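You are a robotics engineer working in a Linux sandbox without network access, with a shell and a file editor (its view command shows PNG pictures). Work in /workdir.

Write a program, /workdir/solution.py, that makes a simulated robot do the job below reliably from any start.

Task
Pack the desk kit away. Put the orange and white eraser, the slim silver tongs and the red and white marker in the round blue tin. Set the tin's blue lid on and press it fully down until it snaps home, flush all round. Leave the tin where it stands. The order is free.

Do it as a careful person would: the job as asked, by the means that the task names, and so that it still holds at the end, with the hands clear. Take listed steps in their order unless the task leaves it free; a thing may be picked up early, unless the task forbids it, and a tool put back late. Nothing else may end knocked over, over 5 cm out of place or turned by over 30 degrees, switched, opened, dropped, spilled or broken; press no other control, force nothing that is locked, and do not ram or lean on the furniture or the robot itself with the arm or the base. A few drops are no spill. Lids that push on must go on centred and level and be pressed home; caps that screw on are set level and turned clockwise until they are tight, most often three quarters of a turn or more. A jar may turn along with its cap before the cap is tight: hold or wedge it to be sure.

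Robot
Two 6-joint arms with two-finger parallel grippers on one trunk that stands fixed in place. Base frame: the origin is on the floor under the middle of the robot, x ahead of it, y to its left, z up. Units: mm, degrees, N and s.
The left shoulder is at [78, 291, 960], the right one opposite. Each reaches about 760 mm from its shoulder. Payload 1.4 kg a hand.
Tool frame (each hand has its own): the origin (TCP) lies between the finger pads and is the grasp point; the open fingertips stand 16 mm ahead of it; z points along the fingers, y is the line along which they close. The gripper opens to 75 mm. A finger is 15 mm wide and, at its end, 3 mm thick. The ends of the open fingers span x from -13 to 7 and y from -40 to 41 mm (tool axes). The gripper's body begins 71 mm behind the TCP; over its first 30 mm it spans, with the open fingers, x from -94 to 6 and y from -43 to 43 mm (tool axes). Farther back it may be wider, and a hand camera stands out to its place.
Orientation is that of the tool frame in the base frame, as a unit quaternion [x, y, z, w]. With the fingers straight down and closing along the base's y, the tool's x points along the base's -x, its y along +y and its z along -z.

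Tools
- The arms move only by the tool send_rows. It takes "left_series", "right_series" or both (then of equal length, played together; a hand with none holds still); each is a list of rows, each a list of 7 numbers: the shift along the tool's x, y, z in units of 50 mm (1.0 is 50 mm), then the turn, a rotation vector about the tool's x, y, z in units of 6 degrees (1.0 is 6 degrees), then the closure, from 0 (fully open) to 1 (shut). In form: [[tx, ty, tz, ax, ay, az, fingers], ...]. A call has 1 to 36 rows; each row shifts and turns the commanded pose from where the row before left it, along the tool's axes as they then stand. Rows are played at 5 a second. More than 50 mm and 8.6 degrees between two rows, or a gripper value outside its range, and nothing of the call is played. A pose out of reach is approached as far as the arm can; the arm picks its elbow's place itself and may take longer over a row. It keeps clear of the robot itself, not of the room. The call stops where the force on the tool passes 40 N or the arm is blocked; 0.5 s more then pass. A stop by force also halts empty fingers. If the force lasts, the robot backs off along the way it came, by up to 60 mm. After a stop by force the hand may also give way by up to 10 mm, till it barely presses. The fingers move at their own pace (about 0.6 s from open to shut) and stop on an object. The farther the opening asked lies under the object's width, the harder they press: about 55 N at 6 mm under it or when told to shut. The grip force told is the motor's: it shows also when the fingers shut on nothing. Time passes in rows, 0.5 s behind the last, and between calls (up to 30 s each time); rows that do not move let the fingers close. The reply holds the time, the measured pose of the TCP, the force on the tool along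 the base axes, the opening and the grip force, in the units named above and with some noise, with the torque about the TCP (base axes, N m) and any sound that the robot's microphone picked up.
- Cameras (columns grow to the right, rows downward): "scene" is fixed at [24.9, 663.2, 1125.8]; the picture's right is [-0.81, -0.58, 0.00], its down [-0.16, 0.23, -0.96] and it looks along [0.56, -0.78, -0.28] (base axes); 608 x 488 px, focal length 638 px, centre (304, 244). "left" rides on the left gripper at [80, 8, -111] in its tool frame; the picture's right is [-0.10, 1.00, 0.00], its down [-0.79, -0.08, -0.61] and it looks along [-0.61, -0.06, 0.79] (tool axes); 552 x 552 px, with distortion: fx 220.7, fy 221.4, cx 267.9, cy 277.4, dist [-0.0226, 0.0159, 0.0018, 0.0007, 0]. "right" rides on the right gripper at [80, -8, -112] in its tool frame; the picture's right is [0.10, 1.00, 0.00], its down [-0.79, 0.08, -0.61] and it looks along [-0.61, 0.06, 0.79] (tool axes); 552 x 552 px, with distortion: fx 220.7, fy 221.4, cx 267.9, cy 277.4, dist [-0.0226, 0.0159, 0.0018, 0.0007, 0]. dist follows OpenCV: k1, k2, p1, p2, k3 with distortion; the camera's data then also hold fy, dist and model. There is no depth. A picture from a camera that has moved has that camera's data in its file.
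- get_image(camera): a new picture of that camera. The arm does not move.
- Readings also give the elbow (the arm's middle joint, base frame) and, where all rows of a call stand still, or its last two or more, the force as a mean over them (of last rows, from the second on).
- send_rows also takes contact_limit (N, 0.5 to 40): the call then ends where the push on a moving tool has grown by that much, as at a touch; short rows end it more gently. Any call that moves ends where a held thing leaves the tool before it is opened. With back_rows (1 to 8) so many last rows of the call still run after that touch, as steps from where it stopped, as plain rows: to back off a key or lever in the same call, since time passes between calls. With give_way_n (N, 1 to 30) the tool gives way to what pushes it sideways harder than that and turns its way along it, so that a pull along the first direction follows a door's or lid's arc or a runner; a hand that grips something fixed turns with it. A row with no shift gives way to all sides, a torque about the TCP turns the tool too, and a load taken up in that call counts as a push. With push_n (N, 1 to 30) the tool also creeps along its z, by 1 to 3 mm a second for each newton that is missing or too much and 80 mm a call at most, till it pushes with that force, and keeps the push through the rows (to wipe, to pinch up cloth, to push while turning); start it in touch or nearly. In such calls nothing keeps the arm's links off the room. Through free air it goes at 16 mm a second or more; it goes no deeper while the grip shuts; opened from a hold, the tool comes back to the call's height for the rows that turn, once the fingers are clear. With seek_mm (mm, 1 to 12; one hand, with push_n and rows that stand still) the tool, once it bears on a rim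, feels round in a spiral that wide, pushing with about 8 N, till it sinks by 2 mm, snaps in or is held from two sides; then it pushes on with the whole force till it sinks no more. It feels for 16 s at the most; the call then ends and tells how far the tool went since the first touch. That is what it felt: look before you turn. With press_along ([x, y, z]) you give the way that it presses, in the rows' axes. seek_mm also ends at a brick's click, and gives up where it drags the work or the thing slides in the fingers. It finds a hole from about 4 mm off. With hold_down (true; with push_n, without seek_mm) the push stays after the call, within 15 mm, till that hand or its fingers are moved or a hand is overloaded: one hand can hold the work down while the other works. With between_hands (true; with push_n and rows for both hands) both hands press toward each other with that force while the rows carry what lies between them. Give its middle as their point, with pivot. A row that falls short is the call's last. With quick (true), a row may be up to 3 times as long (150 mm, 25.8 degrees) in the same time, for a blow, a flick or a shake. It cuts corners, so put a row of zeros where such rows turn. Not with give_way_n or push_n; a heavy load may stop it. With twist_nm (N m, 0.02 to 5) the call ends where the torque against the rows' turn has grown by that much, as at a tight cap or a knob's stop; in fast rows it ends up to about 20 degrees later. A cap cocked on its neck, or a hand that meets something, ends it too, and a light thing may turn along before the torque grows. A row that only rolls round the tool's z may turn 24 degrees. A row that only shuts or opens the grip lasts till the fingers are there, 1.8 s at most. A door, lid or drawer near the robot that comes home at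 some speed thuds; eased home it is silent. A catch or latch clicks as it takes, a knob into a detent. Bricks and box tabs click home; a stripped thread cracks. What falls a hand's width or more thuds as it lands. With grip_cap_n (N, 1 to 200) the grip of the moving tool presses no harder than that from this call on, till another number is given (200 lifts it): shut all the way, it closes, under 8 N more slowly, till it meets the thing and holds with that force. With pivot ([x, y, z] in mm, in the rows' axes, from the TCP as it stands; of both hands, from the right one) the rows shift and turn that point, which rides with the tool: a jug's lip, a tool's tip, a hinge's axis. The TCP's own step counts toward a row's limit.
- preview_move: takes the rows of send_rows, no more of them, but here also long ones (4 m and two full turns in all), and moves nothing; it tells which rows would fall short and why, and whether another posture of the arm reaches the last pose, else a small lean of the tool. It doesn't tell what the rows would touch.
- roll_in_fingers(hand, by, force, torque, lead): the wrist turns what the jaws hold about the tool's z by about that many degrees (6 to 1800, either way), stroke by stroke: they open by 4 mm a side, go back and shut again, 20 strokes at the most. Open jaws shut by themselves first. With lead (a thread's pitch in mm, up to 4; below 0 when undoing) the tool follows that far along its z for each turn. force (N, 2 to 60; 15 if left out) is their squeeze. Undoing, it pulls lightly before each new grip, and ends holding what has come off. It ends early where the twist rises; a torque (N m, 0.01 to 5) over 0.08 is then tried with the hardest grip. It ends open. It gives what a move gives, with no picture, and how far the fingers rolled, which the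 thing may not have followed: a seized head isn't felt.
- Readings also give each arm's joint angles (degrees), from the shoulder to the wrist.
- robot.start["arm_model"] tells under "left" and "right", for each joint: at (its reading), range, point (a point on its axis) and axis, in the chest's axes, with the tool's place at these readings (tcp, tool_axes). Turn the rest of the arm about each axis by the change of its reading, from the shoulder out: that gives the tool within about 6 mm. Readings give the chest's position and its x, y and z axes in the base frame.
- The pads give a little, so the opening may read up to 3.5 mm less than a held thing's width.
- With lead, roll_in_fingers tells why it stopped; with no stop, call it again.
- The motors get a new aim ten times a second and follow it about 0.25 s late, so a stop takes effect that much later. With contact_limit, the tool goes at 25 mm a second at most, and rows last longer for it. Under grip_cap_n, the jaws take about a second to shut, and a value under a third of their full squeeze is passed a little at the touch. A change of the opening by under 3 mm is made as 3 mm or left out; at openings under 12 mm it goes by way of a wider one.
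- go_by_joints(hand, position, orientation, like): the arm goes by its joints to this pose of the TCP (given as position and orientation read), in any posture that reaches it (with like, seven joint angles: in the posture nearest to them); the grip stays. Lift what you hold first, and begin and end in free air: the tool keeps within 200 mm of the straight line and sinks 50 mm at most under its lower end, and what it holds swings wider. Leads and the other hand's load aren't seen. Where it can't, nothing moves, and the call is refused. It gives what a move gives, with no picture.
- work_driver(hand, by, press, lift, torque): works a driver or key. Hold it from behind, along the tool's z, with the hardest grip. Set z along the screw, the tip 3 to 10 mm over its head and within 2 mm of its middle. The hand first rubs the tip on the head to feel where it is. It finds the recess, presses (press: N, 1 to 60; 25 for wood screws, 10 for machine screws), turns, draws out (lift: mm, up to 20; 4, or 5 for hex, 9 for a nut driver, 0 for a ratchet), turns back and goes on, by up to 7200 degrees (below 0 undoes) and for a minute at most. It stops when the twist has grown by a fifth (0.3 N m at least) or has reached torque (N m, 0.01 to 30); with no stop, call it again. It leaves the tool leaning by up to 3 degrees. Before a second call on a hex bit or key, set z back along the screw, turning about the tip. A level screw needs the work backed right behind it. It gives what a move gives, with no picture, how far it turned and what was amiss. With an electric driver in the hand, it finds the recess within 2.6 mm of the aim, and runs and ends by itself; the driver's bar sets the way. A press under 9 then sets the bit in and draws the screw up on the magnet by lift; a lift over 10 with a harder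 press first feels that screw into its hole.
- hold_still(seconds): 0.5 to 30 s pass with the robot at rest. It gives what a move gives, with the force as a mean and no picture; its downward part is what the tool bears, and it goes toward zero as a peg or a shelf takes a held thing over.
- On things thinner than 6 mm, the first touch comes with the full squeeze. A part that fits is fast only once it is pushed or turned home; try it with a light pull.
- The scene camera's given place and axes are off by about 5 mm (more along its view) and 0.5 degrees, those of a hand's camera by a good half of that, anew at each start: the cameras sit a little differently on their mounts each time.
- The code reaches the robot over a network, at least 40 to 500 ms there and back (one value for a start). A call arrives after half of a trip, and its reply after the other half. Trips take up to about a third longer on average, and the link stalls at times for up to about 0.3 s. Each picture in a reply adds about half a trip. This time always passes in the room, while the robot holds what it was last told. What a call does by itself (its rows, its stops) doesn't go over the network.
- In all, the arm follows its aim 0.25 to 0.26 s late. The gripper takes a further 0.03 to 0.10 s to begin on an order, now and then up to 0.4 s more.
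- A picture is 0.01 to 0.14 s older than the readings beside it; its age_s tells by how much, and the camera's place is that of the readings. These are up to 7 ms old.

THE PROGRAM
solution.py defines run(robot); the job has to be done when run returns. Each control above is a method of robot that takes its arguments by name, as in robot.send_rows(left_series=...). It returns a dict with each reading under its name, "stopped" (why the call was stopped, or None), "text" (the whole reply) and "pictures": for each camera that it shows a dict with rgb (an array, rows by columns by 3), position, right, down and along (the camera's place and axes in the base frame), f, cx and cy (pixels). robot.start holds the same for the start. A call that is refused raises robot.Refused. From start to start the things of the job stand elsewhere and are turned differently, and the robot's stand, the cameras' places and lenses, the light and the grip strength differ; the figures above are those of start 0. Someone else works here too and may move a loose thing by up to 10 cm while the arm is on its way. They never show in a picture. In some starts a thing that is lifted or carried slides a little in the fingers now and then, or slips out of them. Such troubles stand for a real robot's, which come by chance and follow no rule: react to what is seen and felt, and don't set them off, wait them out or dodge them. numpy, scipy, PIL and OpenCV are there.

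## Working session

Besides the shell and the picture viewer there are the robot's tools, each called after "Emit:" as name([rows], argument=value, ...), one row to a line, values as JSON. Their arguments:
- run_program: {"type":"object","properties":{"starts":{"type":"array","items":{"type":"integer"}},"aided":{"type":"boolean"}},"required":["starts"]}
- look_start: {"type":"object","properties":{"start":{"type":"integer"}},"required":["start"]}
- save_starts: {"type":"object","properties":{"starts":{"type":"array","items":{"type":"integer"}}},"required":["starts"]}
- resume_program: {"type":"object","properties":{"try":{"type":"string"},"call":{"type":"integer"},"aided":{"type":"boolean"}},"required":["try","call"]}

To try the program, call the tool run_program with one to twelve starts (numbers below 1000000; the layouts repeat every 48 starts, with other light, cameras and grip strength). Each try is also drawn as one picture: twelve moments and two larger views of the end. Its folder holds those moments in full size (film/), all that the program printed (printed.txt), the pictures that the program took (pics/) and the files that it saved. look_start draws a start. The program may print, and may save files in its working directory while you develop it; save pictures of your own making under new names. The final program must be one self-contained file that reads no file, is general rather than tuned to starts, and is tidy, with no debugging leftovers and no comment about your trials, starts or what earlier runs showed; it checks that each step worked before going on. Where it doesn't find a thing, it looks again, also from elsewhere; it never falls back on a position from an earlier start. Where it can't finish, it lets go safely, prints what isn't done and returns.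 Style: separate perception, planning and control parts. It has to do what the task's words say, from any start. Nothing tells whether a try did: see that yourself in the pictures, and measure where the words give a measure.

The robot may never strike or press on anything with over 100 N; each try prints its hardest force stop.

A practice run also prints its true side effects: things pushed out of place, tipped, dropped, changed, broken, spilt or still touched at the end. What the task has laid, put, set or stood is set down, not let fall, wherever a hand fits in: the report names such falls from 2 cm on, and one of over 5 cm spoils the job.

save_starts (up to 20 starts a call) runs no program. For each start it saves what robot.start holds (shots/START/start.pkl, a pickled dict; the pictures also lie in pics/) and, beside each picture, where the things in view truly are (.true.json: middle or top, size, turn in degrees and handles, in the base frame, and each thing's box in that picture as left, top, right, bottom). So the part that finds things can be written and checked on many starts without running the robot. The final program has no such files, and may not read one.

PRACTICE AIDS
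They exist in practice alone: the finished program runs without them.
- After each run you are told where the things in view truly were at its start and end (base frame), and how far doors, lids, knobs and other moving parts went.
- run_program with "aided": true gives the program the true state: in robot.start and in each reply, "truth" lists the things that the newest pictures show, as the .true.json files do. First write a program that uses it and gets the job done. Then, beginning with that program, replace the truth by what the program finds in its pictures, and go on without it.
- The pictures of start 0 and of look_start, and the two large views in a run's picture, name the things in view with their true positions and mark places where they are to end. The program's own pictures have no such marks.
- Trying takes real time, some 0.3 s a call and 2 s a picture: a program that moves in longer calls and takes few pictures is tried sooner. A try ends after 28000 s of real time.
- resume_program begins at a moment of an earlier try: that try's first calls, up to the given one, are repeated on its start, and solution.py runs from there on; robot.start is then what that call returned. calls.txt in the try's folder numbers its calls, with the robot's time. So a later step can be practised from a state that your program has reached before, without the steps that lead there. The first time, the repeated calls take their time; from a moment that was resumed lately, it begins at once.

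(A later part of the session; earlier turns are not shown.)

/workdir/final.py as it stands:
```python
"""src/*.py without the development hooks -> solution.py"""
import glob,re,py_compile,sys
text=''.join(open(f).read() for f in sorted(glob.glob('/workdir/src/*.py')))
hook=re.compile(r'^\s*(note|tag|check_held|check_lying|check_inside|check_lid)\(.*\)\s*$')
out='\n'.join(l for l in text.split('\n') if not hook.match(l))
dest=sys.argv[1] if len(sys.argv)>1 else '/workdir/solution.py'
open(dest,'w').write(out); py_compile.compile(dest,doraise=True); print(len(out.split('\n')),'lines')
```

```bash
cd /workdir && sed -n 1530,2000p final_v2.py
```

```text
        self.straight(goal, 10.)
        for _ in range(4):
            miss = norm(self.miss(goal) * [1, 1, .6])
            if miss > 20:
                raise Trouble(f'the {self.side} hand did not get to its place')
            if miss < 2:
                break
            move, before = joint_step(self.arm, self.q, self.pose, goal), self.q
            if not self._play((self.aim + 1.15 * move)[None], 30.):
                return
            self._lead_for(self.q - before)
        self.droop += .5 * np.clip(self.aim - self._aim_for(self.q) - self.lead, -1, 1)

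    def touch_down(self, goal, beyond):
        """Comes down gently on a pose, aiming a little beyond it, and further if the joints stick above it."""
        self.settle(shifted(goal, 12 * UP))
        for further in (0, 5, 10):
            before = self.miss(goal)[2]
            self.straight(shifted(goal, -(beyond + further) * UP), GENTLE)
            if self.miss(goal)[2] > -2.5 or self.miss(goal)[2] < before + 1.2:
                break

    def drag(self, goal, force):
        """Bears down on what it touches with about this force on the way to the goal."""
        self.weight = -force
        self.straight(self.pose, 6.)
        self.straight(goal, 4.)
        self.weight = 0.

    def press(self, force):
        """Leans on what it touches with about this force, straight down."""
        self._play((self._aim_for(self.q) + force * self.arm.yielding(self.q))[None], 10.)
        self.stay(2)

    def set_opening(self, opening):
        self.closure = float(np.clip(1 - opening / FULL_OPENING, 0, 1))
        self.stay(3, grip_cap_n=200)

    def grip(self, least, most):
        """Shuts the fingers; tells whether they stopped between these openings."""
        self.set_opening(0.)
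        self.stay()
        self.taken_at = self.pose
        return least < self.opening < most

    def let_go(self, opening):
        self.load, self.weight = NOTHING, 0.
        self.set_opening(opening)
        self.stay()

    def look(self):
        camera = develop(self.robot.get_image(camera=self.side)['pictures'][self.side])
        self.q = self.arm.joints(camera.pose @ inverse(self.mount))
        blank_hand(camera, shifted(self.mount, self.arm.mount_shift), self.opening)
        return View(camera, self.arm, self.q, self.play, self.mount)


# ======================================================================================
# The job
# ======================================================================================

# Views are given by distance, tilt, swing and spin. Between them, those of the tin turn every joint.
TIN_VIEWS = [(330, 15, 0, 10), (330, 35, -50, -35), (260, 30, 0, -65), (240, 40, -25, -10),
             (230, 45, 0, 0), (220, 40, 25, 20), (330, 35, 50, 35), (260, 30, 0, 65)]
INSIDE_VIEWS = [(230, 25, 0, -60), (230, 25, 0, 60)]
THING_VIEWS = [(320, 5, 0, -25), (320, 5, 0, 25)]
LID_VIEWS = [(300, 35, -45, -30), (280, 25, 0, 0), (300, 35, 45, 30)]
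# Views of the table: the direction from the tin (0 is away from the robot), how far out, and spin.
TABLE_VIEWS = {'left': [(80, 250, 0), (125, 260, 20), (180, 190, -20)], 'right': [(180, 190, 20), (-110, 245, 0)]}
FIRST_DOUBT = 25.                       # of the tin's place as it is seen from afar
SURE = .5
TRIES = 9
LID_WEIGHT = 1.2
CARRYING_GRIP = 12.                     # a hard grip would shoot out a light thing that slides


class Job:
    """The steps of the job, each with its own check."""

    def __init__(self, robot):
        self.robot = robot
        self.hands = [Hand(robot, side) for side in ('left', 'right')]
        self.desk = None
        self.contents = None            # the last maps of the tin's inside
        self.place = None               # where the thing in work was last known to be

    # Looking

    def make_way_for(self, hand):
        for other in self.hands:
            if other is not hand and not other.rests:
                other.travel(rest_pose(other.arm), self.desk.safe_height + 15)
                if not other.rests:
                    raise Trouble(f'the {other.side} hand did not get out of the way')

    def look_at(self, hand, target, distance, tilt, swing, spin):
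        self.make_way_for(hand)
        pose = viewpoint(hand.arm, target, distance, tilt, swing, spin)
        hand.travel(raised(hand.arm, pose, hand.points, self.desk.safe_height + 15), self.desk.safe_height + 10)
        return hand.look()

    def views_of(self, target, wishes, hand=None):
        hand = hand or min(self.hands, key=lambda hand: norm(target - hand.arm.base))
        return [self.look_at(hand, target, *wish).placed() for wish in wishes]

    def survey(self, hands, spin_by=0.):
        foot = self.desk.rim - TIN_HEIGHT * UP
        return [self.look_at(hand, foot + out * heading(bearing(foot) + way), 330, 5, 0, spin + spin_by).placed()
                for hand in hands for way, out, spin in TABLE_VIEWS[hand.side]]

    def first_pictures(self):
        """Pictures to find the tin in, each with how many degrees its camera may be off."""
        yield develop(self.robot.start['pictures']['scene']), 3.
        for hand in self.hands:
            hand.travel(rest_pose(hand.arm), 0.)
        yield develop(self.robot.get_image(camera='scene')['pictures']['scene']), 3.
        for hand in self.hands:
            ahead = rest_pose(hand.arm)[:3, 3] + [120, 0, 0]
            for azimuth in (-30., 0., 35.):
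                hand.travel(frame(hand_axes(azimuth * hand.arm.sign, 40.), ahead), 0.)
                yield hand.look().placed(), 6.

    def find_tin(self):
        """Roughly the middle of the tin's rim."""
        for camera, degrees in self.first_pictures():
            rim = search_tin(camera)
            if rim is not None and trace_rim(camera, rim, degrees):
                return rim
        raise Trouble('the open tin is not to be seen')

    def calibrate(self, hand, doubt):
        """Learns the arm's errors, and the rim's place within `doubt`, from views of the rim; returns the views."""
        views, sightings, first_rim = [], {}, self.desk.rim

        def sight(index, degrees):
            traced = trace_rim(views[index].placed(), self.desk.rim, degrees)
            if traced:
                sightings[index] = views[index], traced[0]

        def fit():
            while sightings:
                self.desk.rim, misfits = calibrate(hand.arm, list(sightings.values()), first_rim, doubt)
                if misfits.max() < 1:
                    return
                del sightings[list(sightings)[misfits.argmax()]]

        for further, spin_by in ((0, 0), (40, 12)):
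            for distance, tilt, swing, spin in TIN_VIEWS:
                views.append(self.look_at(hand, self.desk.rim, distance + further, tilt, swing, spin + spin_by))
                sight(len(views) - 1, 9. if sightings else 15.)
                fit()
            hand.arm.mount_shift = mount_shift(views)
            fit()
            for index in range(len(views)):
                sight(index, 4.)
            fit()
            if len(sightings) >= 6:
                return [view.placed() for view in views]
        raise Trouble(f'the {hand.side} camera does not show the rim well enough')

    def learn_the_desk(self):
        desk = self.desk = Desk(self.find_tin(), things={})
        of_tin, of_table = [], []
        for hand in self.hands:
            of_tin += self.calibrate(hand, 0. if of_tin else FIRST_DOUBT)
            of_table += self.survey([hand])
        desk.punch_yaw = punch_yaw(of_tin, desk.rim)
        for kind in KINDS:
            thing, sureness = search_thing(of_table, desk, kind, desk.rim, 480)
            if sureness > SURE:
                desk.things[kind] = thing
        lid, sureness = search_lid(of_table, desk, lid_poses(desk, desk.rim, 450))
        if sureness > SURE:
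            desk.lid = fit_edges(of_table, desk.rim, LID_SECTIONS, lid, (22, 22, 0, 0, 0, 0))[0]
        self.contents = self.look_into_tin()

    def follow_tin(self, *sightings):
        """Takes note if the rim has shifted by every sighting of it."""
        rims = [rim for rim in sightings if rim is not None]
        if rims and min(norm(rims - self.desk.rim)) > 2.5:
            self.desk.rim = np.mean(rims, 0)

    def look_into_tin(self):
        cameras = self.views_of(self.desk.rim - 20 * UP, INSIDE_VIEWS, self.hands[0])
        self.follow_tin(*(rim_in(camera, self.desk.rim) for camera in cameras))
        return [tin_contents(camera, self.desk.rim) for camera in cameras]

    def is_in_tin(self, kind):
        contents = self.look_into_tin()
        seen = any(shows_in_tin(kind, *maps) for maps in zip(self.contents, contents))
        if seen:
            self.contents = contents
        return seen

    def search_near(self, kind, place):
        """The thing as it lies on the table near this place, or None."""
        if place is None:
            return None
        near = np.r_[place[:2], self.desk.table]
        thing, sureness = search_thing(self.views_of(near, THING_VIEWS), self.desk, kind, near, 220)
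        return thing if sureness > SURE else None

    def search_widely(self, kind):
        """The thing as it lies anywhere on the table, or None. A second round looks from elsewhere."""
        for spin_by in (0., -40.):
            guess, sureness = search_thing(self.survey(self.hands, spin_by), self.desk, kind, self.desk.rim, 480)
            thing = sureness > .3 and self.search_near(kind, guess.centre)
            if thing:
                return thing
        return None

    def find(self, kind):
        """The thing as it lies on the table; None if it shows in the tin, or went into it and shows nowhere else."""
        shows = self.is_in_tin(kind)
        thing = self.search_near(kind, self.place) or (None if shows else self.search_widely(kind))
        went_in = self.place is not None and norm((self.place - self.desk.rim)[:2]) < TIN_RADIUS
        if not (thing or shows or went_in):
            raise Trouble('it is nowhere to be seen')
        return thing

    def pictures_for_lid(self):
        """Pictures to search in, with where and how widely: around the last place, all over, and from elsewhere."""
        if self.place is not None:
            near = np.r_[self.place[:2], self.desk.table]
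            yield self.views_of(near, LID_VIEWS), near, 220
        for spin_by in (0., -40.):
            yield self.survey(self.hands, spin_by), self.desk.rim, 480

    def locate_lid(self):
        """Finds how the lid lies, whether on the table or on the tin."""
        desk = self.desk
        for cameras, around, reach in self.pictures_for_lid():
            lid, sureness = search_lid(cameras, desk, lid_poses(desk, around, reach))
            if sureness > SURE:
                if norm((lid[:3, 3] - around)[:2]) > 90 or len(cameras) > len(LID_VIEWS):
                    cameras = self.views_of(lid[:3, 3], LID_VIEWS)
                    lid = search_lid(cameras, desk, lid_poses(desk, lid[:3, 3], 50))[0]
                if norm((lid[:3, 3] - desk.rim)[:2]) < TIN_RADIUS / 2:
                    self.follow_tin(rim_by_foot(cameras, desk.rim))
                desk.lid = fit_lid(cameras, desk, lid)
                self.place = desk.lid[:3, 3]
                return
        raise Trouble('it is not to be seen')

    # Packing

    def choose_grasp(self, thing):
        """The best hand and grasp for packing a thing, and how hard it is to take; no hand if neither can."""
        plans = []
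        for hand in sorted(self.hands, key=lambda hand: norm(thing.centre - hand.arm.base)):
            plans.append((hand, *plan_packing(hand.arm, self.desk, thing)))
            if cost_of(plans[-1]) < EASY:
                break
        hand, grasp, cost = min(plans, key=cost_of)
        return (hand, grasp, grasp_cost([hand.arm], self.desk, thing)) if cost < INFEASIBLE else (None, None, cost)

    def hover(self, hand, goal, opening):
        """Brings the hand just above a goal and returns what its camera shows from there."""
        self.make_way_for(hand)
        hand.set_opening(opening)
        hand.travel(hover_pose(hand.arm, self.desk, goal, opening), self.desk.safe_height)
        return hand.look().placed()

    def lift_clear(self, hand):
        hand.rise(max(self.desk.safe_height - lowest(hand.pose, hand.points), 40))
        hand.set_opening(FULL_OPENING)

    def shift(self, thing, cost_as_it_lies):
        """Shifts a thing with a fingertip if that makes it easier to take; tells whether it has set about it."""
        arm, goal, stroke, cost = plan_shifting([hand.arm for hand in self.hands], self.desk, thing)
        if cost > cost_as_it_lies:
            return False
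        hand = next(hand for hand in self.hands if hand.arm is arm)
        seen = recheck(self.hover(hand, goal, FULL_OPENING), self.desk, thing)
        if seen:
            goal = seen.pose @ inverse(thing.pose) @ goal
            hand.set_opening(0.)
            hand.touch_down(goal, 3)
            hand.drag(shifted(goal, stroke), 2.)
            self.lift_clear(hand)
        return True

    def approach(self, thing):
        """Brings a hand just above a thing; returns the hand, its grasp and the thing as it now lies."""
        confirmed = False
        for look in range(6):
            self.place = thing.centre
            hand, grasp, cost = self.choose_grasp(thing)
            if not (look < 4 and cost > EASY and self.shift(thing, cost)):
                if hand is None:
                    raise Trouble('neither hand can take it')
                seen = recheck(self.hover(hand, grasp.pose(thing)[0], grasp.opening(thing)[0]), self.desk, thing)
                if seen or confirmed:
                    return hand, grasp, seen or thing
            before, thing = thing, self.search_near(thing.kind, thing.centre)
            if thing is None:
                break
            confirmed = thing.matches(before)
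        raise Trouble('it does not lie where it was seen')

    def take(self, hand, grasp, thing):
        """Lifts a thing off the table and returns its pose in the tool's axes."""
        kind, goal = thing.kind, grasp.pose(thing)[0]
        hand.touch_down(goal, 8 if kind is TONGS else 4)
        if hand.miss(goal)[2] < -6:
            raise Trouble('the fingers did not get down to it')
        if not hand.grip(*grasp.grip_range(thing)):
            raise Trouble('the fingers did not close on it')
        holding = grasp.holding(thing)[0]
        hand.stay(grip_cap_n=CARRYING_GRIP)
        hand.load = carry(holding, kind.points)
        hand.rise(50)
        return holding

    def lay_in_tin(self, hand, kind, holding):
        """Lowers what the hand holds into the tin until it bears on something, and lets go."""
        desk = self.desk
        goal, cost, air = plan_release(hand.arm, desk, kind, holding, hand.opening)
        if cost > INFEASIBLE:
            raise Trouble('it cannot be laid in the tin as it is held')
        hand.travel(raised(hand.arm, goal, hand.points, desk.rim[2] + 20), desk.safe_height)
        hand.settle(shifted(goal, 22 * UP))
        for depth in np.arange(-6., air + 22, 8):
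            aim = shifted(goal, -depth * UP)
            hand.straight(aim, GENTLE)
            if hand.miss(aim)[2] < -9:
                break
        if (hand.pose @ holding)[2, 3] > desk.rim[2]:
            raise Trouble('it did not go down into the tin')
        hand.let_go(max(hand.opening, kind.size[2]) + 9)
        self.place = desk.rim
        self.lift_clear(hand)

    def pack(self, kind):
        thing = self.desk.things.pop(kind, None) or self.find(kind)
        if thing:
            hand, grasp, thing = self.approach(thing)
            self.lay_in_tin(hand, kind, self.take(hand, grasp, thing))
            if not self.is_in_tin(kind):
                raise Trouble('it does not show in the tin')

    # The lid

    def approach_lid(self, opening):
        """Brings a hand just above the knob; returns the hand and the pose that has the knob between its fingers."""
        desk, confirmed = self.desk, False
        for _ in range(4):
            lid = desk.lid
            self.place = lid[:3, 3]
            hand, goal, cost = min(((hand, *plan_lid(hand.arm, desk, lid)) for hand in self.hands), key=cost_of)
            if cost > INFEASIBLE:
                raise Trouble('neither hand can take it')
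            seen = recheck_lid(self.hover(hand, goal, opening), desk, lid)
            if seen is not None or confirmed:
                desk.lid = lid if seen is None else seen
                return hand, shifted(goal, (desk.lid - lid)[:3, 3])
            self.locate_lid()
            confirmed = norm((desk.lid - lid)[:3, 3]) < 8
        raise Trouble('it does not lie where it was seen')

    def take_lid(self):
        """Lifts the lid by its knob; returns the hand and the lid's pose in the tool's axes."""
        hand, goal = self.approach_lid(KNOB_OPENING)
        hand.settle(shifted(goal, 12 * UP))
        hand.straight(shifted(goal, -2 * UP), GENTLE)
        lid, self.desk.lid = self.desk.lid, None
        if not hand.grip(15, 24):
            raise Trouble('the fingers did not close on the knob')
        holding = inverse(hand.pose) @ lid
        holding[1, 3] -= carry(holding, KNOB_HEIGHT * UP[None])[0, 1]
        hand.load, hand.weight = carry(holding, LID_SECTIONS[0]), LID_WEIGHT
        hand.rise(45)
        return hand, holding

    def set_lid_on(self, hand, holding):
        over, hook, level = lid_way(hand.arm, self.desk.rim, holding)
        hand.travel(within_reach(hand.arm, over[0]), self.desk.rim[2] + 32)
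        hand.settle(over[1])
        self.place, hand.weight = self.desk.rim, LID_WEIGHT / 2
        for pose in hook:
            hand.straight(pose, 4)
        hand.weight = 0.
        hand.stay(2, grip_cap_n=4)
        for pose in level:
            hand.straight(pose, 4)
        hand.let_go(PRESS_OPENING)

    def press_home(self, hand, forces):
        """Presses with the fingertips to both sides of the knob, harder each time, until the lid snaps."""
        for force in forces:
            hand.press(force)
            if hand.heard_snap and force > 6:
                break
        hand.straight(hand.pose, 10)
        hand.set_opening(KNOB_OPENING)
        hand.rise(60)

    def close(self):
        desk = self.desk
        if desk.lid is None:
            self.locate_lid()
        if desk.lid_is_on or any(hand.heard_snap for hand in self.hands):
            hand, goal = self.approach_lid(PRESS_OPENING + 6)
            hand.settle(shifted(goal, 12 * UP))
            hand.straight(shifted(goal, -6 * UP), GENTLE)
            self.press_home(hand, (4, 8, 12, 16, 21))
        else:
            hand, holding = self.take_lid()
            self.set_lid_on(hand, holding)
            self.press_home(hand, (4, 7, 10, 13))
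        self.locate_lid()
        if not desk.lid_is_on:
            raise Trouble('it is not flush all round')
        if not any(hand.heard_snap for hand in self.hands):
            raise Trouble('it has not snapped home')

    # The whole

    def free(self, hand):
        """Puts back what the hand still holds, opens it and lifts it clear."""
        if len(hand.load):
            with suppress(Trouble):
                hand.travel(shifted(hand.taken_at, 15 * UP), self.desk.safe_height)
                hand.straight(shifted(hand.taken_at, -10 * UP), GENTLE)
        if hand.closure == 1:
            hand.let_go(max(hand.opening, 6) + 10)
        if hand.closure > 0:
            self.lift_clear(hand)

    def attempt(self, name, step):
        """Repeats a step until it has worked; tells whether it has."""
        self.place = None
        for _ in range(TRIES):
            try:
                step()
                return True
            except Trouble as trouble:
                print(f'{name}: {trouble}')
                if isinstance(trouble, Slipped):
                    self.place = trouble.place
                for hand in self.hands:
                    with suppress(Trouble):
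                        self.free(hand)
        return False

    def run(self):
        """Does the job and returns what is left undone."""
        if not self.attempt('desk', self.learn_the_desk):
            return ['nothing packed', 'lid not home']
        undone = [f'{kind.name} not in the tin' for kind in KINDS
                  if not self.attempt(kind.name, lambda: self.pack(kind))]
        if undone or not self.attempt('lid', self.close):
            undone.append('lid not home')
        with suppress(Trouble):
            self.make_way_for(None)
        return undone


def run(robot):
    undone = Job(robot).run()
    print('Not done: ' + '; '.join(undone) if undone else 'Done: the three things are in the tin and its lid is home.')
```

```bash
cd /workdir && cat runs/044_start572/log.txt | cut -c1-220 | sed -n 113,190p | grep -v " aim "; cat dev/falls.py | head -40
```

```text
[225 #117] shut 7.0 [-0.8  1.1  2.6]
[228 #120]    truth held tongs true-model(out,left,up) [-1.2 -1.1  2.5] tilt 0 model tilt 0.86 z [775.0, 778.0]
[228 #120] release 0.16 air 0.0 [  5.4 -37.2 -33.4]
[238 #124] lower -6.0 [-0.4 -1.1 -4.1]
[240 #125] lower 2.0 [-2.3  1.5 -5.4]
[241 #126] lower 10.0 [-4.3  2.3 -8.7]
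[244 #127] lower 18.0 [ -8.1   5.8 -15.5]
[244 #128]    truth set tongs true-model(out,left,up) [ 0.2 -0.1  3.3] tilt 7 model tilt 7.0 z [766.0, 784.0]
[245 #129]    !! ["left hand out of reach, approached as far as the arm can: row 1 (row 1: the arm can't take that pose from this posture; short by 0.0 mm and 3.0 degrees)"]
[260 #138] tin [-0.5 -1.5  0. ] [0.8 0.9 0. ]
[260 #138]    areas 0.0
[260 #138]    areas 191.25
[260 #138]    seen in tin False
[260 #138]    inside eraser [-57.9 -32.5 -55. ] yaw 29.0 tilt 46 [729.0, 782.0] (seen)
[260 #138]    inside stamp tongs [  2.3 -63.1 -76. ] yaw -85.0 tilt 176 [729.0, 739.0] (seen)
[260 #138] TROUBLE tongs it does not show in the tin [-566.9  -14.  -813. ]
[273 #144] tin [-0.2 -1.5  0. ] [0.9 0.8 0. ]
[273 #144]    areas 0.0
[273 #144]    areas 326.25
[273 #144]    seen in tin True
[273 #144]    inside eraser [-57.9 -32.5 -55. ] yaw 29.0 tilt 46 [729.0, 782.0] (seen)
[273 #144]    inside stamp tongs [  2.3 -63.1 -76. ] yaw -85.0 tilt 176 [729.0, 739.0] (seen)
[282 #150] locate tongs 0.24 [766.9 148.6 731.5]
[282 #150] plan left 0.64 Grasp(crosswise=False, lean=array([40.5]), along=array([-24.8]), roll=array([-3.3]), skew=array([-1.8]), side=array([0.8]), margin=array([12.]))
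[293 #154] recheck 0.77 (np.float64(0.62), array([ 2.7, -1.2]), np.float64(0.5)) (np.float64(0.62), array([ 2.7, -1.1]), np.float64(0.5))
[293 #154]    truth hover: true-prior [-0.5  0.5] true-seen [ 2.3 -0.1]
[299 #157] down [-1.3 -1.6  0.9]
[301 #159] shut 18.6 [-2.  -1.5  0.9]
[304 #162]    truth held marker true-model(out,left,up) [-2.6 -0.1  0.3] tilt 0 model tilt 0.65 z [769.0, 787.0]
[304 #162] release 0.21 air 0.0 [  0.8 -37.7 -27.2]
[308 #163]    !! ['stopped in row 3 (left hand): the held thing left the tool; the commanded pose is now the measured one']
[308 #163] TROUBLE marker it slipped out of the fingers [ 96.  164.3  45.9]
[323 #173] tin [-0.5 -1.   0. ] [0.6 0.8 0. ]
[323 #173]    areas 0.0 0.0
[323 #173]    areas 0.0 0.0
[323 #173]    seen in tin False
[323 #173]    inside eraser [-57.9 -32.5 -55. ] yaw 29.0 tilt 46 [729.0, 782.0] (seen)
[323 #173]    inside stamp tongs [  2.3 -63.1 -76. ] yaw -85.0 tilt 176 [729.0, 739.0] (seen)
[332 #179] locate marker 0.87 [674.9 168.  737. ]
[332 #179] plan left 0.78 Grasp(crosswise=False, lean=array([30.1]), along=array([-38.8]), roll=array([-3.8]), skew=array([0.6]), side=array([0.8]), margin=array([9.8]))
[342 #183] recheck 0.77 (np.float64(0.7), array([ 0.6, -2.4]), np.float64(-0.5)) (np.float64(0.7), array([ 0.6, -2.4]), np.float64(-0.5))
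[342 #183]    truth hover: true-prior [0.8 1.2] true-seen [ 1.8 -1.1]
[350 #189] down [1.7 0.4 1.9]
[353 #191] shut 16.6 [0.4 0.7 2.3]
[357 #194]    truth held marker true-model(out,left,up) [-0.6  1.2  2.3] tilt 33 model tilt 0.31 z [765.0, 792.0]
[357 #194] release 0.08 air 0.0 [ -2.  -36.8 -30.4]
[368 #199] lower -6.0 [ 0.3  1.1 -0.9]
[369 #200] lower 2.0 [-3.   2.9 -7.8]
[371 #201] lower 10.0 [ -4.2   5.3 -13.8]
import sys,glob,re
import numpy as np
rows={'tongs':[],'eraser':[],'marker':[]}
for pat in sys.argv[1:]:
  for d in sorted(glob.glob('/workdir/runs/'+pat)):
    pend=None; rel=None
    try: L=open(d+'/log.txt').read().split('\n')
    except: continue
    for l in L:
        m=re.search(r'release (\S+) air (\S+) \[(.*?)\]',l)
        if m: rel=[float(x) for x in m.group(3).split()]
        m=re.search(r'truth set (\w+) .* tilt (\S+) model tilt \S+ z \[(\S+), (\S+)\]',l)
        if m and m.group(1)!='lid': pend=(m.group(1),float(m.group(2)),(float(m.group(3))+float(m.group(4)))/2,rel)
        m=re.search(r'inside (marker|eraser|stamp)[a-z ]*\[(.*?)\] yaw (\S+) tilt (\S+) \[(\S+), (\S+)\]',l)
        if m and pend and {'stamp':'tongs'}.get(m.group(1),m.group(1))==pend[0]:
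            p=[float(x) for x in m.group(2).split()]; z=(float(m.group(5))+float(m.group(6)))/2
            rows[pend[0]].append(f"{d.split('/')[-1][1:3]}.{d.split('start')[-1]}:{pend[2]:.0f}-{pend[2]-z:.0f}({p[0]:.0f},{p[1]:.0f},t{float(m.group(4)):.0f})"); pend=None
for k,v in rows.items(): print(k,len(v)); print(' '.join(v))
```

```bash
cd /workdir && python3 dev/falls.py '036*' '037*' '04[0-4]*'
```

```text
tongs 47
36.290:776-46(2,-60,t0) 36.291:770-2(-17,-40,t0) 36.293:768-0(-13,-38,t0) 36.294:770-2(-7,-37,t0) 36.301:769-0(9,-39,t0) 36.308:768-0(-13,-39,t0) 36.317:782-14(-8,-45,t24) 36.323:773-4(-16,-38,t0) 36.328:774-6(-20,-39,t0) 36.329:771-2(-13,-41,t0) 36.335:770-1(-14,-40,t0) 37.288:774-5(-12,-36,t0) 37.293:770-2(-11,-34,t0) 37.435:770-2(-16,-42,t0) 37.436:768-0(9,-33,t0) 37.439:776-4(-9,-34,t51) 37.440:770-1(-2,-42,t0) 37.442:769-0(8,-38,t0) 37.443:768-0(7,-40,t0) 37.444:768-0(-6,-38,t0) 37.447:772-1(-10,-44,t90) 37.448:768-0(11,-42,t0) 37.449:769-0(-13,-38,t0) 43.554:773-34(-20,-59,t16) 43.560:768-0(7,-38,t0) 43.561:776-7(-15,-35,t0) 43.562:770-2(-12,-42,t0) 43.563:772-4(-19,-38,t0) 43.564:768-0(8,-41,t0) 43.565:769-0(5,-37,t0) 43.566:778-7(-11,-36,t58) 43.567:773-4(-9,-37,t0) 43.568:774-5(-18,-40,t0) 43.569:772-29(-10,-59,t122) 43.570:768-0(-2,-42,t0) 44.571:768-0(8,-38,t0) 44.572:775-41(2,-63,t176) 44.573:770-1(-14,-41,t0) 44.574:768-0(3,-40,t0) 44.575:769-0(-11,-42,t0) 44.576:770-28(-16,-59,t119) 44.577:770-1(-3,-40,t0) 44.578:770-2(3,-40,t0) 44.579:770-2(-16,-40,t0) 44.580:770-2(8,-35,t0) 44.581:769-0(-13,-38,t0) 44.582:769-0(11,-38,t0)
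eraser 47
36.290:758-2(-59,-32,t46) 36.291:757-22(8,-66,t0) 36.293:750-10(-19,-71,t90) 36.294:758-23(2,-71,t0) 36.301:756-20(12,-67,t0) 36.308:762-28(-4,-70,t0) 36.317:758-2(-42,-54,t53) 36.323:765-25(22,-74,t90) 36.328:762-22(25,-74,t90) 36.329:764-29(25,-73,t0) 36.335:758-23(-4,-75,t0) 37.288:759-4(6,-66,t43) 37.293:750-14(5,-74,t0) 37.435:755-20(1,-68,t0) 37.436:756-0(-12,-65,t46) 37.439:758-2(2,-65,t43) 37.440:754-19(2,-70,t0) 37.442:755-20(14,-70,t0) 37.443:758-23(9,-71,t0) 37.444:751-16(14,-72,t0) 37.447:754-18(3,-71,t0) 37.448:756-21(4,-71,t0) 37.449:758-23(8,-70,t0) 43.554:752-17(10,-75,t0) 43.560:772-32(22,-71,t90) 43.561:756-0(-7,-66,t44) 43.562:761-26(-3,-68,t0) 43.563:766-31(20,-72,t0) 43.564:756-21(17,-67,t0) 43.565:766-26(1,-72,t90) 43.566:758-2(-5,-65,t43) 43.567:757-2(4,-66,t43) 43.568:763-23(22,-72,t90) 43.569:766-31(22,-73,t0) 43.570:754-20(-11,-72,t0) 44.571:753-18(3,-67,t0) 44.572:758-2(-59,-30,t46) 44.573:775-40(13,-69,t0) 44.574:760-24(14,-71,t0) 44.575:760-24(6,-71,t0) 44.576:757-22(13,-70,t0) 44.577:756-20(3,-68,t0) 44.578:758-10(-62,2,t25) 44.579:758-24(7,-65,t0) 44.580:756-2(-9,-66,t44) 44.581:750-16(-17,-69,t0) 44.582:752-12(-4,-76,t90)
marker 47
36.290:776-25(-2,-57,t111) 36.291:784-4(-6,-42,t41) 36.293:778-28(-1,-57,t93) 36.294:780--3(11,-38,t18) 36.301:778-30(1,-57,t121) 36.308:780-4(-2,-43,t36) 36.317:790-27(4,-58,t25) 36.323:786-6(-4,-31,t37) 36.328:785-4(-14,-36,t4) 36.329:780-0(-10,-36,t39) 36.335:787-34(2,-57,t64) 37.288:786-4(-2,-30,t93) 37.293:778-37(2,-56,t125) 37.435:785-32(-6,-57,t21) 37.436:784-4(2,-28,t33) 37.439:786-4(-6,-32,t36) 37.440:784-34(0,-58,t142) 37.442:778--2(-2,-39,t4) 37.443:782-0(1,-42,t3) 37.444:782-0(1,-38,t4) 37.447:776-25(-2,-56,t120) 37.448:779-22(-3,-52,t39) 37.449:779-26(-5,-55,t45) 43.554:780-23(-9,-56,t35)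 43.560:778-32(2,-58,t113) 43.561:782--1(1,-37,t4) 43.562:780-26(-6,-57,t12) 43.563:787-8(-10,-32,t47) 43.564:778--2(6,-34,t41) 43.565:781--1(1,-37,t4) 43.566:785-5(3,-36,t36) 43.567:791-10(2,-36,t39) 43.568:784-28(-4,-57,t90) 43.569:782-6(-6,-42,t0) 43.570:780-22(-1,-53,t17) 44.571:776-0(7,-38,t36) 44.572:784-33(2,-59,t103) 44.573:783-2(-0,-39,t18) 44.574:780-20(-5,-58,t45) 44.575:787-34(2,-57,t44) 44.576:782-26(-2,-57,t28) 44.577:780-24(-8,-59,t53) 44.578:779-28(2,-59,t39) 44.579:784-3(-7,-41,t7) 44.580:780-0(5,-35,t54) 44.581:778-29(-2,-57,t118) 44.582:778-29(-5,-59,t75)
```

View /workdir/runs/044_start572/film.png

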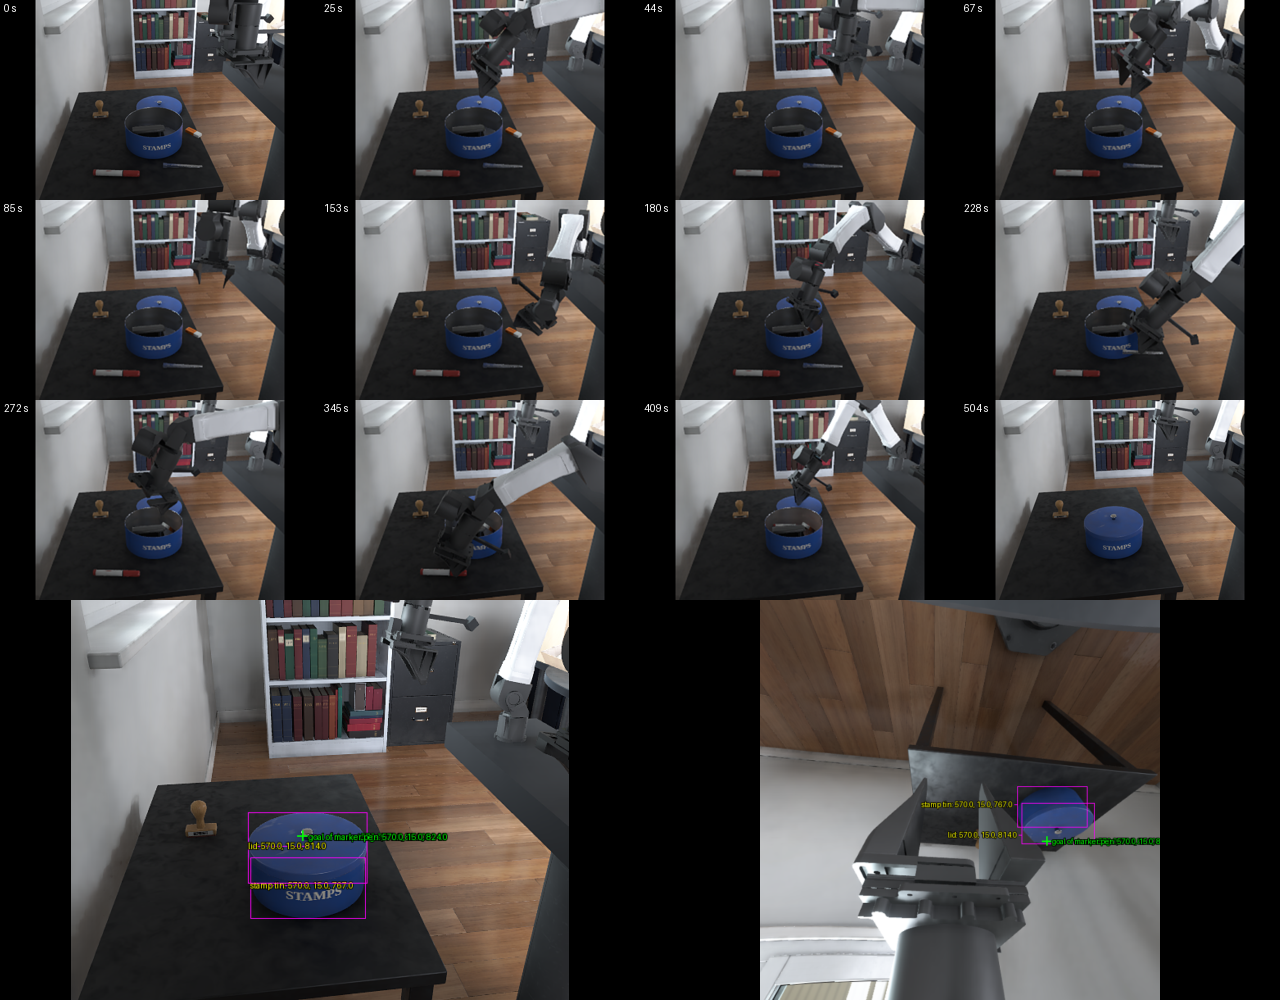

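```bash
cd /workdir && python3 final.py && awk 'length>120' solution.py | wc -l && grep -nE "truth|open\(|pickle|np\.load|imwrite|TODO|note\(|tag\(" solution.py; python3 - <<'E'
import ast,re,collections
src=open('/workdir/solution.py').read()
t=ast.parse(src)
names=[]
for n in ast.walk(t):
    if isinstance(n,(ast.FunctionDef,ast.ClassDef)): names.append(n.name)
for n in t.body:
    if isinstance(n,ast.Assign):
        for x in ast.walk(n.targets[0]):
            if isinstance(x,ast.Name): names.append(x.id)
    if isinstance(n,(ast.Import,ast.ImportFrom)):
        for a in n.names: names.append(a.asname or a.name)
print([n for n in set(names) if len(re.findall(r'\b'+n+r'\b',src))<2])
E
md5sum solution.py; cp -r src src_bak_1710
```

```text
1991 lines
0
[]
a8b20d85051bfb1541bea35b739912c2  solution.py
```

Emit:
run_program(starts=[1104,1109,1113,1118,1122,1127,1131,1136,1140,1143,1147,1150])

```text
start 1104: the program ran to its end; ended at 486 s after 240 calls; force stops 1, the hardest at 40 N; side effects: none; picture: runs/045_start1104/film.png
truly, at the start (base frame, mm): eraser middle [448.0, -50.0, 731.0], turned 104.0 degrees; stamp tin middle [605.0, -50.0, 767.0], turned 180.0 degrees; stamp tongs middle [445.0, 165.0, 726.0], turned 86.0 degrees; marker pen middle [590.0, 200.0, 734.0], turned -67.0 degrees; lid middle [555.0, -290.0, 742.0], turned 180.0 degrees; stamp tongs leg middle [455.0, 164.0, 731.0], turned to -0.0 degrees (shut 0.0, open 4.0); hole punch lever middle [625.0, -40.0, 787.0], turned to -0.0 degrees (shut 0.0, open 16.0); hole punch middle [625.0, -50.0, 748.0], turned 180.0 degrees
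truly, at the end (base frame, mm): eraser middle [616.0, -119.0, 735.0], turned -3.0 degrees; stamp tin middle [605.0, -50.0, 767.0], turned -180.0 degrees; stamp tongs middle [590.0, -107.0, 745.0], turned 174.0 degrees; marker pen middle [603.0, -91.0, 776.0], turned -8.0 degrees; lid middle [606.0, -50.0, 814.0], turned -156.0 degrees
truly, parts that move: stamp tongs leg turns from 0 (shut) to 4 (open) degrees: -0 at the start, -0 to 1 on the way, -0 at the end; hole punch lever turns from 0 (shut) to 16 (open) degrees: -0 at the start, -0 to -0 on the way, -0 at the end
eraser: the fingers did not close on it
Done: the three things are in the tin and its lid is home.

start 1109: the program ran to its end; ended at 427 s after 224 calls; force stops 0; side effects: none; picture: runs/045_start1109/film.png
truly, at the start (base frame, mm): eraser middle [287.0, 308.0, 731.0], turned -30.0 degrees; stamp tin middle [392.0, 414.0, 767.0], turned -135.0 degrees; stamp tongs middle [190.0, 465.0, 726.0], turned 45.0 degrees; marker pen middle [333.0, 644.0, 734.0], turned 17.0 degrees; lid middle [527.0, 209.0, 742.0], turned -135.0 degrees; hole punch lever middle [399.0, 435.0, 787.0], turned to -0.0 degrees (shut 0.0, open 16.0); hole punch middle [407.0, 428.0, 748.0], turned -135.0 degrees; stamp tongs leg middle [197.0, 458.0, 731.0], turned to -0.0 degrees (shut 0.0, open 4.0); rubber stamp middle [675.0, 414.0, 764.0], turned -135.0 degrees
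truly, at the end (base frame, mm): stamp tin middle [392.0, 414.0, 767.0], turned -135.0 degrees; lid middle [392.0, 414.0, 813.0], turned -106.0 degrees
truly, parts that move: hole punch lever turns from 0 (shut) to 16 (open) degrees: -0 at the start, -0 to -0 on the way, -0 at the end; stamp tongs leg turns from 0 (shut) to 4 (open) degrees: -0 at the start, -0 to 4 on the way, -0 at the end
eraser: it slipped out of the fingers
Done: the three things are in the tin and its lid is home.

start 1113: the program ran to its end; ended at 454 s after 219 calls; force stops 0; side effects: none; picture: runs/045_start1113/film.png
truly, at the start (base frame, mm): eraser middle [431.0, -77.0, 731.0], turned 92.0 degrees; stamp tin middle [570.0, -82.0, 767.0], turned 180.0 degrees; stamp tongs middle [615.0, 56.0, 726.0], turned -74.0 degrees; marker pen middle [522.0, 250.0, 734.0], turned -143.0 degrees; lid middle [520.0, -322.0, 742.0], turned 180.0 degrees; hole punch lever middle [590.0, -72.0, 787.0], turned to -0.0 degrees (shut 0.0, open 16.0); hole punch middle [590.0, -82.0, 748.0], turned 180.0 degrees; stamp tongs leg middle [605.0, 53.0, 731.0], turned to -0.0 degrees (shut 0.0, open 4.0)
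truly, at the end (base frame, mm): eraser middle [574.0, -148.0, 754.0], turned 90.0 degrees; stamp tin middle [570.0, -82.0, 767.0], turned 180.0 degrees; stamp tongs middle [554.0, -117.0, 768.0], turned -90.0 degrees; marker pen middle [570.0, -117.0, 781.0], turned -178.0 degrees; lid middle [570.0, -82.0, 814.0], turned -153.0 degrees; stamp tongs leg middle [544.0, -117.0, 773.0], turned to 0.3 degrees (shut 0.0, open 4.0)
truly, parts that move: hole punch lever turns from 0 (shut) to 16 (open) degrees: -0 at the start, -0 to -0 on the way, -0 at the end; stamp tongs leg turns from 0 (shut) to 4 (open) degrees: -0 at the start, -0 to 0.8 on the way, 0.3 at the end
Done: the three things are in the tin and its lid is home.

start 1118: the program ran to its end; ended at 392 s after 204 calls; force stops 0; side effects: none; picture: runs/045_start1118/film.png
truly, at the start (base frame, mm): eraser middle [426.0, -74.0, 731.0], turned 129.0 degrees; stamp tin middle [570.0, -44.0, 767.0], turned 180.0 degrees; stamp tongs middle [546.0, 200.0, 726.0], turned 102.0 degrees; marker pen middle [533.0, 127.0, 734.0], turned -150.0 degrees; lid middle [520.0, -284.0, 742.0], turned 180.0 degrees; stamp tongs leg middle [556.0, 202.0, 731.0], turned to -0.0 degrees (shut 0.0, open 4.0); hole punch lever middle [590.0, -34.0, 787.0], turned to -0.0 degrees (shut 0.0, open 16.0); hole punch middle [590.0, -44.0, 748.0], turned 180.0 degrees
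truly, at the end (base frame, mm): eraser middle [575.0, -110.0, 754.0], turned 90.0 degrees; stamp tin middle [570.0, -44.0, 767.0], turned 180.0 degrees; stamp tongs middle [572.0, -80.0, 768.0], turned 88.0 degrees; marker pen middle [570.0, -77.0, 781.0], turned 175.0 degrees; lid middle [570.0, -44.0, 813.0], turned -155.0 degrees
truly, parts that move: stamp tongs leg turns from 0 (shut) to 4 (open) degrees: -0 at the start, -0 to 0.6 on the way, 0.4 at the end; hole punch lever turns from 0 (shut) to 16 (open) degrees: -0 at the start, -0 to -0 on the way, -0 at the end
Done: the three things are in the tin and its lid is home.

start 1122: the program ran to its end; ended at 424 s after 217 calls; force stops 0; side effects: none; picture: runs/045_start1122/film.png
truly, at the start (base frame, mm): eraser middle [433.0, -28.0, 731.0], turned -108.0 degrees; stamp tin middle [570.0, -80.0, 767.0], turned 180.0 degrees; stamp tongs middle [501.0, 198.0, 726.0], turned -99.0 degrees; marker pen middle [660.0, 214.0, 734.0], turned 133.0 degrees; lid middle [520.0, -320.0, 742.0], turned 180.0 degrees; stamp tongs leg middle [491.0, 199.0, 731.0], turned to -0.0 degrees (shut 0.0, open 4.0); hole punch lever middle [590.0, -70.0, 787.0], turned to -0.0 degrees (shut 0.0, open 16.0); hole punch middle [590.0, -80.0, 748.0], turned 180.0 degrees
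truly, at the end (base frame, mm): eraser middle [568.0, -157.0, 735.0], turned 177.0 degrees; stamp tin middle [570.0, -80.0, 767.0], turned 180.0 degrees; stamp tongs middle [562.0, -140.0, 734.0], turned 174.0 degrees; marker pen middle [566.0, -138.0, 752.0], turned 175.0 degrees; lid middle [570.0, -80.0, 814.0], turned -154.0 degrees
truly, parts that move: stamp tongs leg turns from 0 (shut) to 4 (open) degrees: -0 at the start, -0 to 0.1 on the way, -0 at the end; hole punch lever turns from 0 (shut) to 16 (open) degrees: -0 at the start, -0 to -0 on the way, -0 at the end
Done: the three things are in the tin and its lid is home.

start 1127: the program ran to its end; ended at 401 s after 205 calls; force stops 0; side effects: none; picture: runs/045_start1127/film.png
truly, at the start (base frame, mm): eraser middle [466.0, -12.0, 731.0], turned 5.0 degrees; stamp tin middle [611.0, 0.0, 767.0], turned 180.0 degrees; stamp tongs middle [466.0, 200.0, 726.0], turned 127.0 degrees; marker pen middle [583.0, 185.0, 734.0], turned 23.0 degrees; lid middle [561.0, -240.0, 742.0], turned 180.0 degrees; stamp tongs leg middle [474.0, 206.0, 731.0], turned to -0.0 degrees (shut 0.0, open 4.0); hole punch lever middle [631.0, 10.0, 787.0], turned to -0.0 degrees (shut 0.0, open 16.0); hole punch middle [631.0, 0.0, 748.0], turned 180.0 degrees
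truly, at the end (base frame, mm): eraser middle [628.0, -75.0, 735.0], turned 14.0 degrees; stamp tin middle [611.0, -1.0, 767.0], turned -180.0 degrees; stamp tongs middle [602.0, -38.0, 768.0], turned 88.0 degrees; marker pen middle [614.0, -41.0, 783.0], turned -2.0 degrees; lid middle [612.0, -1.0, 814.0], turned -158.0 degrees
truly, parts that move: stamp tongs leg turns from 0 (shut) to 4 (open) degrees: -0 at the start, -0 to 1.1 on the way, 0.6 at the end; hole punch lever turns from 0 (shut) to 16 (open) degrees: -0 at the start, -0 to -0 on the way, -0 at the end
Done: the three things are in the tin and its lid is home.

start 1131: the program ran to its end; ended at 379 s after 210 calls; force stops 0; side effects: none; picture: runs/045_start1131/film.png
truly, at the start (base frame, mm): eraser middle [376.0, -96.0, 731.0], turned 96.0 degrees; stamp tin middle [568.0, -50.0, 767.0], turned 180.0 degrees; stamp tongs middle [404.0, 206.0, 726.0], turned 64.0 degrees; marker pen middle [531.0, 209.0, 734.0], turned 40.0 degrees; lid middle [518.0, -290.0, 742.0], turned 180.0 degrees; stamp tongs leg middle [413.0, 201.0, 731.0], turned to -0.0 degrees (shut 0.0, open 4.0); hole punch lever middle [588.0, -40.0, 787.0], turned to -0.0 degrees (shut 0.0, open 16.0); hole punch middle [588.0, -50.0, 748.0], turned 180.0 degrees
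truly, at the end (base frame, mm): eraser middle [559.0, -116.0, 754.0], turned 90.0 degrees; stamp tin middle [568.0, -50.0, 767.0], turned 180.0 degrees; stamp tongs middle [560.0, -85.0, 768.0], turned 87.0 degrees; marker pen middle [572.0, -90.0, 782.0], turned -12.0 degrees; lid middle [568.0, -50.0, 813.0], turned -155.0 degrees
truly, parts that move: stamp tongs leg turns from 0 (shut) to 4 (open) degrees: -0 at the start, -0 to 3.3 on the way, 0.4 at the end; hole punch lever turns from 0 (shut) to 16 (open) degrees: -0 at the start, -0 to -0 on the way, -0 at the end
Done: the three things are in the tin and its lid is home.

start 1136: the program ran to its end; ended at 386 s after 206 calls; force stops 0; side effects: none; picture: runs/045_start1136/film.png
truly, at the start (base frame, mm): eraser middle [479.0, -36.0, 731.0], turned -78.0 degrees; stamp tin middle [620.0, 52.0, 767.0], turned 180.0 degrees; stamp tongs middle [475.0, 229.0, 726.0], turned 11.0 degrees; marker pen middle [599.0, 221.0, 734.0], turned 26.0 degrees; lid middle [570.0, -188.0, 742.0], turned 180.0 degrees; stamp tongs leg middle [477.0, 219.0, 731.0], turned to -0.0 degrees (shut 0.0, open 4.0); hole punch lever middle [640.0, 62.0, 787.0], turned to -0.0 degrees (shut 0.0, open 16.0); hole punch middle [640.0, 52.0, 748.0], turned 180.0 degrees
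truly, at the end (base frame, mm): stamp tin middle [620.0, 51.0, 767.0], turned 180.0 degrees; lid middle [620.0, 52.0, 814.0], turned -160.0 degrees
truly, parts that move: stamp tongs leg turns from 0 (shut) to 4 (open) degrees: -0 at the start, -0 to 3.7 on the way, 0.4 at the end; hole punch lever turns from 0 (shut) to 16 (open) degrees: -0 at the start, -0 to -0 on the way, -0 at the end
Done: the three things are in the tin and its lid is home.

start 1140: the program ran to its end; ended at 455 s after 226 calls; force stops 0; side effects: none; picture: runs/045_start1140/film.png
truly, at the start (base frame, mm): eraser middle [427.0, 65.0, 731.0], turned -75.0 degrees; stamp tin middle [570.0, 28.0, 767.0], turned 180.0 degrees; stamp tongs middle [534.0, 256.0, 726.0], turned -85.0 degrees; marker pen middle [681.0, 215.0, 734.0], turned 75.0 degrees; lid middle [520.0, -212.0, 742.0], turned 180.0 degrees; stamp tongs leg middle [524.0, 255.0, 731.0], turned to -0.0 degrees (shut 0.0, open 4.0); hole punch lever middle [590.0, 38.0, 787.0], turned to -0.0 degrees (shut 0.0, open 16.0); hole punch middle [590.0, 28.0, 748.0], turned 180.0 degrees
truly, at the end (base frame, mm): stamp tin middle [570.0, 26.0, 767.0], turned -180.0 degrees; lid middle [571.0, 26.0, 814.0], turned -158.0 degrees
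truly, parts that move: stamp tongs leg turns from 0 (shut) to 4 (open) degrees: -0 at the start, -0 to 4 on the way, 0.2 at the end; hole punch lever turns from 0 (shut) to 16 (open) degrees: -0 at the start, -0 to -0 on the way, -0 at the end
Done: the three things are in the tin and its lid is home.

start 1143: the program ran to its end; ended at 406 s after 210 calls; force stops 0; side effects: none; picture: runs/045_start1143/film.png
truly, at the start (base frame, mm): eraser middle [427.0, -151.0, 731.0], turned 137.0 degrees; stamp tin middle [570.0, -101.0, 767.0], turned 180.0 degrees; stamp tongs middle [425.0, -26.0, 726.0], turned 16.0 degrees; marker pen middle [474.0, 157.0, 734.0], turned -122.0 degrees; lid middle [520.0, -341.0, 742.0], turned 180.0 degrees; stamp tongs leg middle [428.0, -36.0, 731.0], turned to -0.0 degrees (shut 0.0, open 4.0); hole punch lever middle [590.0, -91.0, 787.0], turned to -0.0 degrees (shut 0.0, open 16.0); hole punch middle [590.0, -101.0, 748.0], turned 180.0 degrees
truly, at the end (base frame, mm): eraser middle [569.0, -167.0, 753.0], turned 90.0 degrees; stamp tin middle [570.0, -101.0, 767.0], turned -180.0 degrees; stamp tongs middle [557.0, -135.0, 768.0], turned -89.0 degrees; marker pen middle [569.0, -131.0, 779.0], turned 169.0 degrees; lid middle [570.0, -101.0, 813.0], turned -153.0 degrees; stamp tongs leg middle [547.0, -135.0, 773.0], turned to 0.3 degrees (shut 0.0, open 4.0)
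truly, parts that move: stamp tongs leg turns from 0 (shut) to 4 (open) degrees: -0 at the start, -0 to 4 on the way, 0.3 at the end; hole punch lever turns from 0 (shut) to 16 (open) degrees: -0 at the start, -0 to -0 on the way, -0 at the end
Done: the three things are in the tin and its lid is home.

start 1147: the program ran to its end; ended at 526 s after 286 calls; force stops 0; side effects: none; picture: runs/045_start1147/film.png
truly, at the start (base frame, mm): eraser middle [373.0, -30.0, 731.0], turned -141.0 degrees; stamp tin middle [544.0, 50.0, 767.0], turned 180.0 degrees; stamp tongs middle [432.0, 237.0, 726.0], turned 7.0 degrees; marker pen middle [514.0, 261.0, 734.0], turned 120.0 degrees; lid middle [494.0, -190.0, 742.0], turned 180.0 degrees; stamp tongs leg middle [433.0, 227.0, 731.0], turned to -0.0 degrees (shut 0.0, open 4.0); hole punch lever middle [564.0, 60.0, 787.0], turned to -0.0 degrees (shut 0.0, open 16.0); hole punch middle [564.0, 50.0, 748.0], turned 180.0 degrees
truly, at the end (base frame, mm): stamp tin middle [544.0, 50.0, 767.0], turned 180.0 degrees; lid middle [544.0, 50.0, 813.0], turned -154.0 degrees
truly, parts that move: stamp tongs leg turns from 0 (shut) to 4 (open) degrees: -0 at the start, -0 to 2.3 on the way, 0.5 at the end; hole punch lever turns from 0 (shut) to 16 (open) degrees: -0 at the start, -0 to -0 on the way, -0 at the end
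tongs: it slipped out of the fingers
lid: it slipped out of the fingers
lid: it slipped out of the fingers
Done: the three things are in the tin and its lid is home.

start 1150: the program ran to its end; ended at 438 s after 218 calls; force stops 0; side effects: none; picture: runs/045_start1150/film.png
truly, at the start (base frame, mm): eraser middle [424.0, -50.0, 731.0], turned -161.0 degrees; stamp tin middle [570.0, 39.0, 767.0], turned 180.0 degrees; stamp tongs middle [436.0, 217.0, 726.0], turned -31.0 degrees; marker pen middle [707.0, 267.0, 734.0], turned 170.0 degrees; lid middle [520.0, -201.0, 742.0], turned -180.0 degrees; stamp tongs leg middle [431.0, 208.0, 731.0], turned to -0.0 degrees (shut 0.0, open 4.0); hole punch lever middle [590.0, 49.0, 787.0], turned to -0.0 degrees (shut 0.0, open 16.0); hole punch middle [590.0, 39.0, 748.0], turned 180.0 degrees
truly, at the end (base frame, mm): stamp tin middle [570.0, 39.0, 767.0], turned -180.0 degrees; lid middle [570.0, 39.0, 813.0], turned -158.0 degrees
truly, parts that move: stamp tongs leg turns from 0 (shut) to 4 (open) degrees: -0 at the start, -0 to 4 on the way, -0 at the end; hole punch lever turns from 0 (shut) to 16 (open) degrees: -0 at the start, -0 to -0 on the way, -0 at the end
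Done: the three things are in the tin and its lid is home.
```

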